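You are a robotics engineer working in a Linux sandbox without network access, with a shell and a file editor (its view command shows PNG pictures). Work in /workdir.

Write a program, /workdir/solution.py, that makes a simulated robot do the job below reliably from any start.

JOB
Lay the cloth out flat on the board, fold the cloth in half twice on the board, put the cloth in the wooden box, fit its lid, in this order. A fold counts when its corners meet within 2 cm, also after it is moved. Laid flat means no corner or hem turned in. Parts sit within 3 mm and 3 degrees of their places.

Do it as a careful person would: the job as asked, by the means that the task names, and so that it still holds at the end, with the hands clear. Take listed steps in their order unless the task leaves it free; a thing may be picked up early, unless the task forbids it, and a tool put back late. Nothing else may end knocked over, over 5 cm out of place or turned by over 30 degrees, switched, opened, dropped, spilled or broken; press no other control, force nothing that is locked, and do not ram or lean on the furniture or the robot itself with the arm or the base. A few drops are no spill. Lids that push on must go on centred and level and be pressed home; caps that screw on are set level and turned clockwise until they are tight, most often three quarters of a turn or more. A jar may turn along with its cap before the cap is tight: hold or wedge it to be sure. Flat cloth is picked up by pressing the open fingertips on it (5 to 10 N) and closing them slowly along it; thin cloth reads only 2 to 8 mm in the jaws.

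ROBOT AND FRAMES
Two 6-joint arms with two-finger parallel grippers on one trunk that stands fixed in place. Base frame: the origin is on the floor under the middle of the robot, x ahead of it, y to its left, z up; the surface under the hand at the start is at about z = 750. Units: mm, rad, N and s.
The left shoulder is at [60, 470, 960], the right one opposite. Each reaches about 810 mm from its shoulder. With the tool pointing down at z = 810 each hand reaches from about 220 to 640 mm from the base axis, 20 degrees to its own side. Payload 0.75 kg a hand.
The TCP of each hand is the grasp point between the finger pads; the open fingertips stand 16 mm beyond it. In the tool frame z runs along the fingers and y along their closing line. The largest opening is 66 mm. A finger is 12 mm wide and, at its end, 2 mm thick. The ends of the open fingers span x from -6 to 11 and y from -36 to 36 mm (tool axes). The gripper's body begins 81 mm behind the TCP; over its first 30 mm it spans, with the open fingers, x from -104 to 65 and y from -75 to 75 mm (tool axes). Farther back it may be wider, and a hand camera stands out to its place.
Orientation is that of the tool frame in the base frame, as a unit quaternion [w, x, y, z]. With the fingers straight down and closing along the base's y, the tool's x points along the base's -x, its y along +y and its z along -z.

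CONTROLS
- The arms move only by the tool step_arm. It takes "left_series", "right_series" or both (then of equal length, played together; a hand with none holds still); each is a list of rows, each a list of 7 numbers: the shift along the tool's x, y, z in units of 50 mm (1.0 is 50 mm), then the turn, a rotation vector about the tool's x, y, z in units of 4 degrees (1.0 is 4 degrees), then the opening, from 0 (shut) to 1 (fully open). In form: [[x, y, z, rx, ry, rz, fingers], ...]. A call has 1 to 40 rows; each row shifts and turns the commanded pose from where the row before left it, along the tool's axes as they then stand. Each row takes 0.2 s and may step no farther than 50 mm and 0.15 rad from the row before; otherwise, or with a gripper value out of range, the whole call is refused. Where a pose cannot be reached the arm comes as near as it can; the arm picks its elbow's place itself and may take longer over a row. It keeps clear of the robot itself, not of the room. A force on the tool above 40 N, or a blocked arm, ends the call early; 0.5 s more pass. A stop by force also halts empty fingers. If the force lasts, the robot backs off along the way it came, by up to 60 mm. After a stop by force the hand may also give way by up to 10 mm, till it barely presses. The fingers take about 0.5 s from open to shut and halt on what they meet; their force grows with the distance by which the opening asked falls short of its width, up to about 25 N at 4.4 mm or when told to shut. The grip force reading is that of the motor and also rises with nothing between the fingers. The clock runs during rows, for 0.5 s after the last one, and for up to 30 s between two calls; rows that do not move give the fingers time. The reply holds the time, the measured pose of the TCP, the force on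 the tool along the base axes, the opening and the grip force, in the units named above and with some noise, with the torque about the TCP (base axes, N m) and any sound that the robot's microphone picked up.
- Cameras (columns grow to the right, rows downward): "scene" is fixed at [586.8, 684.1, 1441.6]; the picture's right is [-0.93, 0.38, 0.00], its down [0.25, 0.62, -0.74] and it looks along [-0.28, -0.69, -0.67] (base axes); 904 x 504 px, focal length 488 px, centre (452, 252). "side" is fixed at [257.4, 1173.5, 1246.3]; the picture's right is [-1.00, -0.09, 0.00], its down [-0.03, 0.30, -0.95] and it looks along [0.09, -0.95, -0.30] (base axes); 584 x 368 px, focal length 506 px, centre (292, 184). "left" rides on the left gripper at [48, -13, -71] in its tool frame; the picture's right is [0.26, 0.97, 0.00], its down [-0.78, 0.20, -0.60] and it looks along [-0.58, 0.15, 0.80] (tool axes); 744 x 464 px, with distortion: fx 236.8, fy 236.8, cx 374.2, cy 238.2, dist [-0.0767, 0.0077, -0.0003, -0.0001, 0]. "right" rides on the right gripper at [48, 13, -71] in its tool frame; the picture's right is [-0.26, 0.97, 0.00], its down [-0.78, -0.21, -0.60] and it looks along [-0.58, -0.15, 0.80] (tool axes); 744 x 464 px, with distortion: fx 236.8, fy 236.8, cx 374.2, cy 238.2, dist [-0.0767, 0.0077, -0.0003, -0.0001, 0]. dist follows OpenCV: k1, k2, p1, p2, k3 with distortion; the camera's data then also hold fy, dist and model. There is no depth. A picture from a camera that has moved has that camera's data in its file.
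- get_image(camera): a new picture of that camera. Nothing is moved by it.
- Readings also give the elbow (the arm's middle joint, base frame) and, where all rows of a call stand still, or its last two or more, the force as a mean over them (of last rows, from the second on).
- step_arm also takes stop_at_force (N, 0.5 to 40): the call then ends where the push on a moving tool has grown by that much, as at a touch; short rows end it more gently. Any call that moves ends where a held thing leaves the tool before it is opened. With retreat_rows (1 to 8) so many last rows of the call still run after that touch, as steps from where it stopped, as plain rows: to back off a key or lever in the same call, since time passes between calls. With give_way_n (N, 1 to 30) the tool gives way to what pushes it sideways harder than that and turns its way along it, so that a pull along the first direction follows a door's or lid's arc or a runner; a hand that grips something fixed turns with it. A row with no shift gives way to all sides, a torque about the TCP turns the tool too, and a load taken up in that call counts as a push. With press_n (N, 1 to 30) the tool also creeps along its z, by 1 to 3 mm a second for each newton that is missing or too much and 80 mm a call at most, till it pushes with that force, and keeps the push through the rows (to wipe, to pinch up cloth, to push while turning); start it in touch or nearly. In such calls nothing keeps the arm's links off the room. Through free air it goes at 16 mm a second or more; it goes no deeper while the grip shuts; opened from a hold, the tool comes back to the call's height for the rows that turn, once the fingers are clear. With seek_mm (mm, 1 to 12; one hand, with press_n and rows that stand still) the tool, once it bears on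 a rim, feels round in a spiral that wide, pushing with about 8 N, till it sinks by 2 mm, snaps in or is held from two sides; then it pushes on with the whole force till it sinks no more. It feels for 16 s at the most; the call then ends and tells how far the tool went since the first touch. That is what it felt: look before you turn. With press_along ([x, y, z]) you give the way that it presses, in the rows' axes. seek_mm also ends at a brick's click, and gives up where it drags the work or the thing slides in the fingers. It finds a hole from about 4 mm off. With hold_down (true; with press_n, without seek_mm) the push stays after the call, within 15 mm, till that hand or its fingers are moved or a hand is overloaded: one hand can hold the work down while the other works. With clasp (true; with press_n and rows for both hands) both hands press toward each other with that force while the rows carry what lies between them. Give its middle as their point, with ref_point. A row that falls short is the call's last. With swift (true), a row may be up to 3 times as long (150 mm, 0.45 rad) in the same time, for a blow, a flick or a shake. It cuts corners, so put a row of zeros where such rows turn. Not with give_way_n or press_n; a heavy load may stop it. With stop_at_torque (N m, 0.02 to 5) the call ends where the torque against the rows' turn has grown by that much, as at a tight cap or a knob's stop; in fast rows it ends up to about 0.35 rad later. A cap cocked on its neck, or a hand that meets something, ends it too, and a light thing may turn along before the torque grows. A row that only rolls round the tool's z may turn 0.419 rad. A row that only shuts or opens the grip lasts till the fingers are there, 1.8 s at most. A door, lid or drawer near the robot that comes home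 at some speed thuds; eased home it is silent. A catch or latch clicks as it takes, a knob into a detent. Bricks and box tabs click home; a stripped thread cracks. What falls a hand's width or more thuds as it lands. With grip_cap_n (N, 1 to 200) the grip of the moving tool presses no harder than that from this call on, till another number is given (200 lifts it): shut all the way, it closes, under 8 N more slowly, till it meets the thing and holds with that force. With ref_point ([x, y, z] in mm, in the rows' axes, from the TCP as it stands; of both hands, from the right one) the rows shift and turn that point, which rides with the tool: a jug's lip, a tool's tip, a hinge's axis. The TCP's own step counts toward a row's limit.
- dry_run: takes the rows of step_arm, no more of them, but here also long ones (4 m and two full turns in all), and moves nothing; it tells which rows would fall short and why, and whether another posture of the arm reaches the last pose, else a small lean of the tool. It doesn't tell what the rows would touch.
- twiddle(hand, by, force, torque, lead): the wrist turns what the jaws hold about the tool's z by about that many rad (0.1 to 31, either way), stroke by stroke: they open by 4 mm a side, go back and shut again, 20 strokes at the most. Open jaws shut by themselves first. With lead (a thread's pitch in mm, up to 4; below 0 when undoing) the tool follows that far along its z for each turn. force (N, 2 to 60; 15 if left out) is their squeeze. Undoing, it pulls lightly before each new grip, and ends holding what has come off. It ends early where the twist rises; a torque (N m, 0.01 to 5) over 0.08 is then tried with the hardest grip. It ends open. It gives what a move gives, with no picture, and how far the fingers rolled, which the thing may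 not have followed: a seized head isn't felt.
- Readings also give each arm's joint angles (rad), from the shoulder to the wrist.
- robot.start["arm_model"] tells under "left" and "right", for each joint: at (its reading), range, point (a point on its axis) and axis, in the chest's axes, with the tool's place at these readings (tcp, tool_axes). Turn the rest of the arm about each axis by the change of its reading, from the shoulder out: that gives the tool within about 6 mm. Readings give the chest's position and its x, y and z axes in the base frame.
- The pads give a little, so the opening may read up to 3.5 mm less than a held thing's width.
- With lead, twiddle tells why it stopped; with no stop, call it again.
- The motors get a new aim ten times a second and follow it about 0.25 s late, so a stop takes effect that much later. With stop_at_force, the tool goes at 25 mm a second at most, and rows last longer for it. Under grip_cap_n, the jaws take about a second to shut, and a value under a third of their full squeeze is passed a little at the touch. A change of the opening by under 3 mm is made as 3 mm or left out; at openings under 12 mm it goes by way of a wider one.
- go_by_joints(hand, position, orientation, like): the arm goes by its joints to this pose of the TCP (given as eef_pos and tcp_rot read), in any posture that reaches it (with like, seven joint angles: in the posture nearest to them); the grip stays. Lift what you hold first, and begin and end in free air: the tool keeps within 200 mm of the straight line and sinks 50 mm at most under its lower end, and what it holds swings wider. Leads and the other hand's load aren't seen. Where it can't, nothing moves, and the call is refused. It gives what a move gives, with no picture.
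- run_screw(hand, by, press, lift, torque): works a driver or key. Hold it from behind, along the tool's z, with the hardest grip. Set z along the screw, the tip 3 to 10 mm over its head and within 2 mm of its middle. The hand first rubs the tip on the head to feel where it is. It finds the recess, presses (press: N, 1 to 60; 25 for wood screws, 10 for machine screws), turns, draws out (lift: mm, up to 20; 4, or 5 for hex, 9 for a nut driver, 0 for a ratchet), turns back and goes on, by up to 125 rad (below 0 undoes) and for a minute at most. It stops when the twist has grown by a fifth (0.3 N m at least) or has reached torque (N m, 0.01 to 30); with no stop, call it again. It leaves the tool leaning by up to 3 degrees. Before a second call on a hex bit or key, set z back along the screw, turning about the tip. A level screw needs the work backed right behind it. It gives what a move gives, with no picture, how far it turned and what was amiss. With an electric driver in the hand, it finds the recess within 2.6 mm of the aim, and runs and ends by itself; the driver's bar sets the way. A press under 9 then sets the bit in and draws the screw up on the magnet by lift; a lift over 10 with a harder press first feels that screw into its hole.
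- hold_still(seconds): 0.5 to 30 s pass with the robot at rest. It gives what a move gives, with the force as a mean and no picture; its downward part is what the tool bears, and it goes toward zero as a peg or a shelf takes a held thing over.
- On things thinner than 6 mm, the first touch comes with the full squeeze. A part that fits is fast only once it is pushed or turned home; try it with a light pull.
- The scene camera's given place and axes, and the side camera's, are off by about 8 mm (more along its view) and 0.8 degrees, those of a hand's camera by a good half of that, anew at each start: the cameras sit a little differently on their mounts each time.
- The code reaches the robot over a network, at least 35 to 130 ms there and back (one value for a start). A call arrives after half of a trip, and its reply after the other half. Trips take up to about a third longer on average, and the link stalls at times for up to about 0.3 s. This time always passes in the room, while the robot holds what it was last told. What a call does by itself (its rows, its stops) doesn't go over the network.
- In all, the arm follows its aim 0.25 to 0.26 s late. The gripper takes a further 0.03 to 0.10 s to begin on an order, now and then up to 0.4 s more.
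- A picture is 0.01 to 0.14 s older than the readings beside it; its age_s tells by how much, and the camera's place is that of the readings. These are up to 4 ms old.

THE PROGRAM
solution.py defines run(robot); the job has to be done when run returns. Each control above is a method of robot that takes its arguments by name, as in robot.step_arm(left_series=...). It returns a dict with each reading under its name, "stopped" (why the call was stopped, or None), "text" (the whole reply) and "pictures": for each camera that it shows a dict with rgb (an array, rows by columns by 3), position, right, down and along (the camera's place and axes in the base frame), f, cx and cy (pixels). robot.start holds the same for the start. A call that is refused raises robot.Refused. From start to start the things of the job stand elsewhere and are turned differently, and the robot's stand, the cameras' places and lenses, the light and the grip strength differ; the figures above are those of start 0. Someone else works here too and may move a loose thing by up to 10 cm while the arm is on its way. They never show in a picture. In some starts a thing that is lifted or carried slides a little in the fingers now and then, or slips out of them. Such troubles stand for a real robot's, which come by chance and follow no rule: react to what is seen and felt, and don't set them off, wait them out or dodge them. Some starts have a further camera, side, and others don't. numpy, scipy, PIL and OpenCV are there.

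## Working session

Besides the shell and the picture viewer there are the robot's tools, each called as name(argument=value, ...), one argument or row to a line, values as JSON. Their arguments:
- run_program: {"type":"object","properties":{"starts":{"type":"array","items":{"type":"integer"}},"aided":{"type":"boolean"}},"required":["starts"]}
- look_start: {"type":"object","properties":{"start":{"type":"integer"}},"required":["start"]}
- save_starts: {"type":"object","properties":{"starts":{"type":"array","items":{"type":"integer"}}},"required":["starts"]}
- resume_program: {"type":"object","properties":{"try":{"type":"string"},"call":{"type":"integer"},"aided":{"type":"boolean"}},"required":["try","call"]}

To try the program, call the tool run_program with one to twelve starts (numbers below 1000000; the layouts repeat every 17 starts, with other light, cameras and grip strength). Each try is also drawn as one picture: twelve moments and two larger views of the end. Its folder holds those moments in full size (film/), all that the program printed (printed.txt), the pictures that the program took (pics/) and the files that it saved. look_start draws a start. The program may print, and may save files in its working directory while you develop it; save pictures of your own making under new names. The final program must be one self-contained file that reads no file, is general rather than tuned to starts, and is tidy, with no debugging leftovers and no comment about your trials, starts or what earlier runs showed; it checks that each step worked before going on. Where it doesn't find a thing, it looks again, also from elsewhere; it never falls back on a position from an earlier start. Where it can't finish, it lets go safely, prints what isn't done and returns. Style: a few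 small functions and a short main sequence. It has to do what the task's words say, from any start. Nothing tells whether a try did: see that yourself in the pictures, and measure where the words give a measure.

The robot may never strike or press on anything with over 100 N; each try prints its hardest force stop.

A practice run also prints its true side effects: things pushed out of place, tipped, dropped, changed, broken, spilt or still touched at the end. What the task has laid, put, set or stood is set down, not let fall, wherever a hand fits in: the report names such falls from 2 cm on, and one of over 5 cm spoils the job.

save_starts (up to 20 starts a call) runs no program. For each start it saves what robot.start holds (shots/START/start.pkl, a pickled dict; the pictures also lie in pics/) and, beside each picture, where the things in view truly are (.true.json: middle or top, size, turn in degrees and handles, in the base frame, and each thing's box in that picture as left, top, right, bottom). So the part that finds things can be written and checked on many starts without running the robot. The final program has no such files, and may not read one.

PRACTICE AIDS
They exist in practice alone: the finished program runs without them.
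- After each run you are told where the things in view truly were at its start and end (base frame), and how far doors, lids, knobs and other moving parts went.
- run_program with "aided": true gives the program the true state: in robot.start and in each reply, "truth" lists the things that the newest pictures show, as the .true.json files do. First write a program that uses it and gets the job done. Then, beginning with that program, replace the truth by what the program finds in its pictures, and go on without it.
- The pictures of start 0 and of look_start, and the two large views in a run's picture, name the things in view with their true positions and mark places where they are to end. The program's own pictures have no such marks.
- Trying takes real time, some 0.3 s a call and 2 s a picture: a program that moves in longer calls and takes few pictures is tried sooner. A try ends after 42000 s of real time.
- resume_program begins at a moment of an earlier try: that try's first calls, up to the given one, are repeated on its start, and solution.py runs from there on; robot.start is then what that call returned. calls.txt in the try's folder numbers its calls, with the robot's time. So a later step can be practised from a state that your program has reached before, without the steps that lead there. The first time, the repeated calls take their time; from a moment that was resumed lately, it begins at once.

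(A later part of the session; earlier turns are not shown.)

```bash
cd /workdir && cat src/a_head.py src/b_arm.py src/c_view.py src/d_rig.py
```

```text
"""Spread a cloth on the board, fold it twice, put it in the wooden box and fit the lid.

Lengths are in mm and angles in rad, in the base frame. A hand's pose is the point between
its fingertips and the tool's rotation matrix.
"""
from collections import namedtuple
from contextlib import contextmanager, suppress
from itertools import combinations, permutations, product, zip_longest

import cv2
import numpy as np
from scipy import ndimage
from scipy.optimize import least_squares
from scipy.spatial.transform import Rotation
from scipy.special import expit

BOARD, BOARD_HEIGHT = 420.0, 6.0
CLOTH, NEARLY_OPEN = 315.0, .78
BOX, BOX_HEIGHT, BOX_DEPTH = 216.0, 45.0, 39.0
LID_HEIGHT, LID_PLATE, KNOB = 14.0, 7.0, 28.0
UPPER_ARM, FOREARM, HAND, FINGER = np.array([59.55, 0.0, 300.0]), 300.0, 215.7, 16.0
X, Y, UP = np.eye(3)
DEG, QUARTER = np.pi / 180, np.pi / 2

Square = namedtuple("Square", "centre yaw")
Corner = namedtuple("Corner", "place inward merit broad", defaults=(True,))
Step = namedtuple("Step", "tip rot opening", defaults=(None, None, None))


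class Trouble(Exception):
    """A step could not be done as planned."""


# ---------------------------------------------------------------- geometry

def turn(vector):
    return cv2.Rodrigues(np.asarray(vector, float))[0]


def turn_between(first, second):
    return Rotation.from_matrix(first.T @ second).as_rotvec()


def length(vectors):
    return np.linalg.norm(vectors, axis=-1)


def mix(first, second, share):
    return first + (second - first) * share


def heading(angle):
    return np.array([np.cos(angle), np.sin(angle), 0.0])


def bearing(vector):
    return np.arctan2(vector[1], vector[0])


def wrap(angle, period=2 * np.pi):
    return (angle + period / 2) % period - period / 2


def place_on(square, ahead, left, up=0.0):
    """A point given from the middle of a square, along its sides."""
    return square.centre + turn(UP * square.yaw) @ np.array([ahead, left, up], float)


def within(square, points):
    """Points as seen from the middle of a square: ahead, left and up."""
    return (points - square.centre) @ turn(UP * square.yaw)


def off_centre(square, points):
    """How far points lie from the middle of a square, along whichever of its sides that is farther."""
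    return abs(within(square, points))[..., :2].max(-1)


def shifted(steps, shift):
    return {arm: Step(step.tip + shift, step.rot) for arm, step in steps.items()}


def pointing(yaw, lean=0.0):
    """Fingers down with the camera facing yaw, and the fingertips leant that way."""
    return turn(UP * yaw) @ turn(-Y * lean) @ np.diag([-1.0, 1.0, -1.0])


# ---------------------------------------------------------------- arms

class Arm:
    """Kinematics of one arm, with the errors of its joints, its foot and its camera."""

    SPREAD = np.r_[np.array([1, .5, .5, 3, 3, 4]) * DEG, 6, 4, 3, 6, 6, 6, [.5 * DEG] * 3, .01, 2, 2]
    BODY = np.array([(x, y * side, z) for side in (1, -1) for x, y, z in (
        (0, 40, 0), (0, 68, -80), (-30, 76, -97), (30, 76, -97), (-104, 25, -100), (68, 25, -90))])

    def __init__(self, name, reading):
        self.name, self.side = name, 1 if name == "left" else -1
        self.shoulder = np.array([60.0, 470.0 * self.side, 960.0])
        self.error = np.zeros(len(self.SPREAD))
        self.read(reading)
        self.aim, self.opening = None, 1.0
        self.goal = Step(*self.pose())
        picture = reading["pictures"][name]
        self.mount = (self.goal.rot.T @ (picture["position"] - self.goal.tip),
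                      self.goal.rot.T @ camera_axes(picture))

    def read(self, reading):
        self.joints = np.delete(reading[self.name + "_joint angles"], 2)
        self.joints[[0, 3, 5]] *= -self.side
        self.planned = self.joints
        self.width = reading[self.name + "_width"]
        self.squeeze = reading[self.name + "_grasp_force"]

    @property
    def holding(self):
        return self.opening == 0 and self.width > .7

    def forward(self, q):
        upper = turn(UP * q[0]) @ turn(Y * q[1])
        fore = upper @ turn(Y * (q[2] - QUARTER))
        rot = fore @ turn(X * q[3]) @ turn(Y * q[4]) @ turn(X * q[5]) @ turn(Y * QUARTER)
        return self.shoulder + upper @ UPPER_ARM + fore[:, 0] * FOREARM + rot[:, 2] * HAND, rot

    def pose(self, joints=None):
        """The true pose at these joint readings."""
        tip, rot = self.forward((self.joints if joints is None else joints) + self.error[:6])
        return tip + self.error[6:9], rot

    def solve(self, tip, rot):
        """The joint readings at a true pose; NaN where it is too far."""
        wrist = tip - self.error[6:9] - rot[:, 2] * HAND - self.shoulder
        out, far, upper = length(wrist[:2]), length(wrist), length(UPPER_ARM)
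        if far > upper + FOREARM:
            return np.full(6, np.nan)
        lean = np.arctan2(out, wrist[2])
        lean -= np.arccos((upper ** 2 + far ** 2 - FOREARM ** 2) / (2 * upper * far))
        dip = np.arctan2(upper * np.cos(lean) - wrist[2], out - upper * np.sin(lean))
        lean -= np.arctan2(UPPER_ARM[0], UPPER_ARM[2])
        m = (turn(UP * bearing(wrist)) @ turn(Y * dip)).T @ rot @ turn(-Y * QUARTER)
        return np.array([bearing(wrist), lean, dip - lean + QUARTER, np.arctan2(m[1, 0], -m[2, 0]),
                         np.arccos(m[0, 0]), np.arctan2(m[0, 1], m[0, 2])]) - self.error[:6]

    def reaches(self, tip, rot):
        """Whether the joints allow a pose and the hand keeps off the robot's base plate."""
        q = self.solve(tip, rot)
        body = tip + self.BODY @ rot.T
        over_plate = (body[:, 0] < 178) & (abs(body[:, 1]) < 660) & (body[:, 2] < 852)
        return bool(-.65 < q[1] < 1.19 and .55 < q[2] < 2.9 and abs(q[3]) < 2.9 and .25 < q[4] < 2.12
                    and abs(q[5]) < 2.95 and not over_plate.any())

    def step_to(self, tip, rot, opening=None, back=0.0):
        """A step to this pose, or back from it along the fingers, which lean as far as the arm's reach asks."""
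        axis = heading(bearing(tip - self.shoulder) - QUARTER)
        for angle in sorted(np.arange(-30, 76, 3) * DEG, key=abs):
            leant = turn(axis * angle) @ rot
            if self.reaches(tip - leant[:, 2] * back, leant):
                return Step(tip - leant[:, 2] * back, leant, opening)
        raise Trouble(f"the {self.name} hand does not reach {np.round(tip)}")

    def level_step(self, tip, yaw, opening, slack=0, least=0):
        """A step to tip with both fingertips level, facing within slack degrees of yaw; or None."""
        leans = range(least or -36, 46, 3)
        for lean, off in sorted(product(leans, range(-slack, slack + 1, 10)),
                                key=lambda choice: abs(choice[0] - 5) + abs(choice[1])):
            rot = pointing(yaw + off * DEG, lean * DEG)
            if all(self.reaches(tip + UP * up, rot) for up in (-8, 60)):
                return Step(tip, rot, opening)
        return None

    @staticmethod
    def lag(joints, motion):
        """How far friction and weight keep the joints behind their aim in a motion."""
        forward = np.array([.15, -.1 - .5 * joints[1], .13, .2, .13, .2])
        backward = -np.array([.15, 1.34 + 1.3 * joints[1], .9, .2, .35, .2])
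        return mix(backward, forward, np.clip(.5 + motion / (.3 * DEG), 0, 1)) * DEG

    def rows(self, aims):
        """The rows of step_arm that lead through these joint angles."""
        poses = [self.forward(aim) for aim in aims]
        return np.array([[*(b - a - (b_rot - a_rot)[:, 2] * FINGER) @ a_rot / 50,
                          *turn_between(a_rot, b_rot) / (4 * DEG), self.opening]
                         for (a, a_rot), (b, b_rot) in zip(poses, poses[1:])])

    def rows_needed(self, step, speed):
        if step.tip is None:
            return 1
        rows = self.rows(np.linspace(self.planned, self.solve(step.tip, step.rot), 7))
        return int(6 * max(length(rows[:, :3]).max() * 250 / speed, length(rows[:, 3:6]).max() / 1.9) + 1.6)

    def rows_to(self, step, count):
        """Make a step the new goal. Gives its rows, which take up the lag as early as they can."""
        opening, aims = self.opening, [self.aim] * (count + 1)
        self.opening = opening if step.opening is None else step.opening
        if step.tip is not None:
            start, self.planned, self.goal = self.planned, self.solve(step.tip, step.rot), step
            lags = self.aim - start, self.lag(self.planned, self.planned - start)
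            for ramp in range(1, count + 1):
                aims = np.linspace(start, self.planned, count + 1)
                aims += mix(*lags, np.minimum(np.arange(count + 1) / ramp, 1)[:, None])
                if (length(self.rows(aims)[:, :6].reshape(-1, 2, 3)) < (1, 2.14)).all():
                    break
        self.aim, rows = aims[-1], self.rows(aims)
        rows[:, 6] = np.linspace(opening, self.opening, count + 1)[1:]
        return rows.tolist()

    def view(self, picture, joints=None):
        """A picture of this hand's camera, placed where the camera truly is."""
        tip, rot = self.pose(joints)
        place, axes = self.mount
        place = place + self.error[9:12]
        edges = [np.cross(Y, 12 * X - place)]
        edges += [np.cross([24, 0, 60], [8, 29 * side, 0] - place) * side for side in (1, -1)]
        return View(picture, tip + rot @ place, rot @ turn(self.error[12:15]) @ axes, self.error[15:],
                    rot @ np.transpose(edges))


# ---------------------------------------------------------------- pictures

def camera_axes(picture):
    axes = np.column_stack([picture[key] for key in ("right", "down", "along")])
    return Rotation.from_matrix(axes).as_matrix()


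def developed(picture):
    return dict(picture, smooth=cv2.GaussianBlur(picture["rgb"].astype(np.float32), (0, 0), .7) + 4)


def warmth(colours):
    """Clearly positive on wood and on the board, clearly negative on the blue table."""
    return np.log(colours[..., 0] / colours[..., 2])


class View:
    """A picture with the place, axes and lens of its camera."""

    def __init__(self, picture, place, axes, lens_error=(0, 0, 0), fingers=-np.outer(UP, [1, 1, 1])):
        self.image, self.place, self.axes, self.fingers = picture["smooth"], place, axes, fingers
        self.focal = np.array([picture["f"], picture.get("fy", picture["f"])]) * (1 + lens_error[0])
        self.middle = np.array([picture["cx"], picture["cy"]]) - .5 + lens_error[1:]
        self.distortion = np.array(picture.get("dist", np.zeros(5)), float)

    def pixels(self, points):
        seen = (points - self.place) @ self.axes
        x, y = np.moveaxis(seen[..., :2] / np.maximum(seen[..., 2:], 1.0), -1, 0)
        k1, k2, p1, p2, k3 = self.distortion
        r2 = np.minimum(x * x + y * y, 9)
        scale = 1 + r2 * (k1 + r2 * (k2 + r2 * k3)) + 2 * (p1 * y + p2 * x) * (r2 < 9)
        return np.stack([x * scale + p2 * r2, y * scale + p1 * r2], -1) * self.focal + self.middle

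    def colours(self, pixels):
        """Colours at a 2-D array of pixels; black outside the picture."""
        pixels = np.clip(pixels, -9, 4000).astype(np.float32)
        return cv2.remap(self.image, pixels, None, cv2.INTER_LINEAR, borderValue=(4, 4, 4))

    def shows(self, points):
        """Whether points are in the picture, and before the open fingers or between them."""
        pixels = self.pixels(points)
        inside = (pixels > 2) & (pixels < np.array(self.image.shape[1::-1]) - 3)
        free = (points - self.place) @ self.fingers > 0
        return inside.all(-1) & (free[..., 0] | free[..., 1:].all(-1))


def slab_outline(square, size, height, eye):
    """Points on the outline of a square slab as seen from eye, and the outline's direction there."""
    points, ways = [], []
    for out in (heading(square.yaw + k * QUARTER) for k in range(4)):
        middle, way = square.centre + out * size / 2, np.cross(UP, out)
        middle = middle - UP * height * ((eye - middle) @ out > 0)
        points += [middle + way * size * share for share in np.linspace(-.46, .46, 24)]
        ways += [way] * 24
    return np.array(points), np.array(ways)


def find_edges(view, points, ways, reach):
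    """Where brown first gives way to blue across an expected outline: found, pixels, normals."""
    pixels = view.pixels(points)
    along = view.pixels(points + ways) - pixels
    normals = along[:, ::-1] * [-1, 1] / (length(along)[:, None] + 1e-9)
    offsets = np.arange(-reach - 3, reach + 3.1, .5)
    colours = view.colours(pixels[:, None] + offsets[:, None] * normals[:, None])
    warm, tint = warmth(colours), colours[..., 0] - colours[..., 2]
    crossing = (warm[:, :-12] > .3) & (warm[:, 12:] < -.17)
    crossing &= np.arange(crossing.shape[1]) < crossing.argmax(1)[:, None] + 12
    fall = (tint[:, 4:-8] - tint[:, 8:-4]) * crossing
    first = fall.argmax(1)
    profile = np.take_along_axis(tint, first[:, None] + np.arange(13), 1)
    brown = np.clip((profile - profile[:, -1:]) / (profile[:, :1] - profile[:, -1:] + 1e-6), 0, 1)
    shift = offsets[first] + (brown.sum(1) - .5) / 2
    return fall.max(1) > 3, pixels + shift[:, None] * normals, normals


def fit_outlines(model, size, reaches, extra=lambda: ()):
    """Fit the size unknowns of model, which gives (view, points, ways) for each picture.

    The unknowns are in units of their expected spread. Gives them and the edge points that agree.
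    """
    def misses(x):
        return np.concatenate([((view.pixels(points) - pixels) * normals).sum(1)[found]
                               for (view, points, _), (found, pixels, normals) in zip(model(x), edges)])

    def cost(x):
        miss = misses(x) * 8 / reach
        return np.r_[np.sign(miss) * np.sqrt(np.log1p(miss ** 2)), extra(), x]

    x = np.zeros(size)
    for reach in reaches:
        edges = [find_edges(*outline, reach) for outline in model(x)]
        x = least_squares(cost, x, max_nfev=12).x
    return x, int((abs(misses(x)) < 1.5).sum())


def ground(centre, yaw, half, pitch):
    """A level grid of points; its first index runs along yaw and its second to the left of that."""
    line = np.arange(-half, half + 1, pitch, dtype=float)
    return centre + line[:, None, None] * heading(yaw) + line[:, None] * heading(yaw + QUARTER)


def find_square(view, around, half, size, allowed=lambda points: True):
    """The square of this size that is most brown within and most blue around, and its score."""
    best, inner = (-np.inf, None), int(size / 5) | 1
    for yaw in np.arange(0, 90, 3) * DEG:
        points = ground(around, yaw, half, 5)
        colours = view.colours(view.pixels(points))
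        brown = (warmth(colours) > .3) & (colours[..., 0] > 1.12 * colours[..., 1]) & allowed(points)
        blue = (warmth(colours) < -.17).astype(float)
        rim = [ndimage.uniform_filter(blue, n) * n * n for n in (inner + 6, inner)]
        score = ndimage.uniform_filter(brown - blue, inner) + .5 * (rim[0] - rim[1]) / (12 * inner + 36)
        if score.max() > best[0]:
            best = score.max(), Square(points.reshape(-1, 3)[score.argmax()], yaw)
    return best


def fingertip_pixels(views, expected):
    """The inner end of each open finger: the peak of what stays colourless in all these pictures."""
    colour = np.mean([np.ptp(view.image, axis=2) for view in views], 0)
    parts = ndimage.label(colour < .45 * np.median(colour[:150]))[0]
    across = (expected[1] - expected[0]) / length(expected[1] - expected[0])
    found = []
    for (column, row), inward in zip(expected.astype(int) - 45, (across, -across)):
        window = parts[row:row + 90, column:column + 90]
        finger = np.argwhere(window == np.bincount(window.ravel(), minlength=2)[1:].argmax() + 1)[:, ::-1]
        if not len(finger):
            return None
        found.append(finger[(finger @ (across[::-1] * [1, -1] + .7 * inward)).argmax()] + (column, row))
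    return np.array(found)


# ---------------------------------------------------------------- moving

class Rig:
    """The robot: moves both arms together and takes pictures."""

    def __init__(self, robot):
        self.robot = robot
        self.arms = self.left, self.right = [Arm(name, robot.start) for name in ("left", "right")]
        self.scene_error, self.board = np.zeros(6), None

    def picture(self, camera):
        return developed(self.robot.get_image(camera=camera)["pictures"][camera])

    def scene(self, picture=None):
        picture = picture or self.picture("scene")
        return View(picture, picture["position"] + self.scene_error[:3],
                    turn(self.scene_error[3:]) @ camera_axes(picture))

    def look(self, arm):
        return arm.view(self.picture(arm.name))

    def read(self, reading):
        for arm in (self.left, self.right):
            arm.read(reading)
        return reading["stopped"] or ("a hand fell short" if "out of reach" in reading["text"] else None)

    def anchor(self, arm):
        """Rows count from the commanded pose: make that the pose at which the hand stands."""
        arm.aim = arm.joints + arm.lag(arm.joints, 0)
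        tip, rot = arm.forward(arm.aim)
        like = np.insert(arm.aim * np.where([1, 0, 0, 1, 0, 1], -arm.side, 1), 2, 0)
        try:
            self.read(self.robot.go_by_joints(
                hand=arm.name, position=(tip - rot[:, 2] * FINGER).tolist(), like=like.tolist(),
                orientation=np.roll(Rotation.from_matrix(rot).as_quat(), 1).tolist()))
        except self.robot.Refused as refusal:
            print("going on from the pose as read:", refusal)

    def move(self, paths, speed=220.0, tries=3, **options):
        """Take each hand along its steps, all in time with each other."""
        loaded = [arm for arm in paths if arm.holding and all(not step.opening for step in paths[arm])]
        for arm, steps in paths.items():
            if any(step.tip is not None and np.isnan(arm.solve(*step[:2])).any() for step in steps):
                raise Trouble(f"the way is out of the {arm.name} hand's reach")
            if arm.aim is None:
                self.anchor(arm)
        rows = {arm: [] for arm in paths}
        for steps in zip_longest(*paths.values(), fillvalue=Step()):
            count = max(arm.rows_needed(step, speed) for arm, step in zip(paths, steps))
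            for arm, step in zip(paths, steps):
                rows[arm] += arm.rows_to(step, count)
        for first in range(0, len(rows[arm]), 40):
            series = {arm.name + "_series": rows[arm][first:first + 40] for arm in paths}
            stopped = self.read(self.robot.step_arm(**series, **options))
            if stopped:
                break
        if stopped or "press_n" in options:
            for arm in paths:
                arm.aim, arm.goal = None, Step(*arm.pose())
        if not all(arm.holding for arm in loaded):
            raise Trouble("a hand lost its hold")
        if stopped:
            # The stop for a lost load also comes when only a loose layer of cloth leaves the fingers.
            if tries == 1 or not ("left the tool" in stopped or "fell short" in stopped):
                raise Trouble(stopped)
            passed = np.argmin([length(step.tip - arm.goal.tip) for step in paths[arm] if step.tip is not None] or 0)
            self.move({arm: steps[passed:] for arm, steps in paths.items()}, speed, tries - 1)

    def carry(self, *targets, speed=200.0, **options):
        """Take the hands through these targets as if a bar joined them."""
        arms = list(targets[0])
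        paths = {arm: [] for arm in arms}
        for start, end in zip([{arm: arm.goal for arm in arms}, *targets], targets):
            tips = np.array([[target[arm].tip for arm in arms] for target in (start, end)])
            middles = tips.mean(1)
            spokes = tips - middles[:, None]
            swing = wrap(bearing(spokes[1, 0]) - bearing(spokes[0, 0]))
            turns = {arm: turn_between(start[arm].rot, end[arm].rot) for arm in arms}
            count = max(*length(tips[1] - tips[0]) / 60, *length(list(turns.values())) / .35)
            for share in np.linspace(0, 1, int(count) + 2)[1:]:
                for arm, first, last in zip(arms, *spokes):
                    spoke = turn(UP * swing * share) @ mix(first, turn(-UP * swing) @ last, share)
                    rot = start[arm].rot @ turn(turns[arm] * share)
                    paths[arm].append(arm.step_to(mix(*middles, share) + spoke, rot))
        self.move(paths, speed, **options)

    def press(self, holds, force, openings, slides=None, **options):
        """Press down while the fingers go through these openings. Till they are shut, each row slides the hand."""
        series = {arm.name + "_series": [
            [*(slides[arm] @ hold.rot / 50 if slides and opening else (0, 0, 0)), 0, 0, 0,
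             min(opening, hold.opening or 1)] for opening in openings] for arm, hold in holds.items()}
        along = -np.mean([arm.pose()[1][2] for arm in holds], 0)
        stopped = self.read(self.robot.step_arm(**series, press_n=force, press_along=along.tolist(), **options))
        for arm, rows in zip(holds, series.values()):
            arm.aim, arm.goal, arm.opening = None, Step(*arm.pose()), rows[-1][6]
        return stopped

    def rise(self, arm):
        """A step straight up, clear of what stands on the table."""
        return arm.step_to(arm.goal.tip + UP * max(self.board.centre[2] + 120 - arm.goal.tip[2], 0), arm.goal.rot)

    def park(self, arms):
        """Take these hands out of the way, each to its own side."""
        if arms:
            self.move({arm: [self.rise(arm), arm.step_to(arm.shoulder + [300, 60 * arm.side, 70], pointing(0))]
                       for arm in arms})

    def grip(self, arms, opening):
        self.move({arm: [Step(opening=opening)] for arm in arms})


def calibrate(rig):
    """Find the board, and fit the errors of the arms and cameras to its edges seen from many sides."""
    scene = rig.picture("scene")
    score, rough = find_square(rig.scene(scene), np.array([400.0, -150.0, 746.0]), 850, BOARD)
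    if score < .7:
        raise Trouble("the board is not in view")
    rough = Square(rough.centre, wrap(rough.yaw + 20 * DEG, QUARTER) - 20 * DEG)
    rig.arms = [arm for arm in rig.arms if length(rough.centre - arm.shoulder) < 900]
    shots = []
    for ahead, out, up, yaw, lean in ((-60, 230, 260, 30, -10), (-90, 190, 150, -10, -5), (0, 330, 230, 85, 5),
                                      (90, 270, 190, 130, 5), (40, 200, 290, 80, -5)):
        rig.move({arm: [arm.step_to(place_on(rough, ahead, out * arm.side, up),
                                    pointing(rough.yaw - yaw * DEG * arm.side, lean * DEG), 1.0), Step(), Step()]
                  for arm in rig.arms})
        shots += [(arm, rig.picture(arm.name), arm.joints) for arm in rig.arms]

    def finger_ends(arm):
        picture, joints = next(shot[1:] for shot in shots if shot[0] is arm)
        tip, rot = arm.pose(joints)
        return arm.view(picture, joints).pixels(tip + np.array([[8, -33.4, 0], [8, 33.4, 0]]) @ rot.T)

    def finger_misses():
        return 2 * np.ravel([finger_ends(arm) - seen for arm, seen in ends.items() if seen is not None])

    def model(x):
        rig.board = Square(rough.centre + x[:3] * 25, rough.yaw + x[3] * 3 * DEG)
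        rig.scene_error = x[4:10] * np.repeat([10, .8 * DEG], 3)
        for arm, error in zip(rig.arms, x[10:].reshape(len(rig.arms), -1)):
            arm.error = error * Arm.SPREAD
        views = [rig.scene(scene)] + [arm.view(picture, joints) for arm, picture, joints in shots]
        return [(view, *slab_outline(rig.board, BOARD, BOARD_HEIGHT, view.place)) for view in views]

    ends = {arm: fingertip_pixels([arm.view(*shot[1:]) for shot in shots if shot[0] is arm], finger_ends(arm))
            for arm in rig.arms}
    x, agreeing = fit_outlines(model, 10 + len(Arm.SPREAD) * len(rig.arms), (45, 25, 10, 4), finger_misses)
    model(x)
    if agreeing < 25 * len(shots):
        raise Trouble("the cameras do not agree on the board")
```

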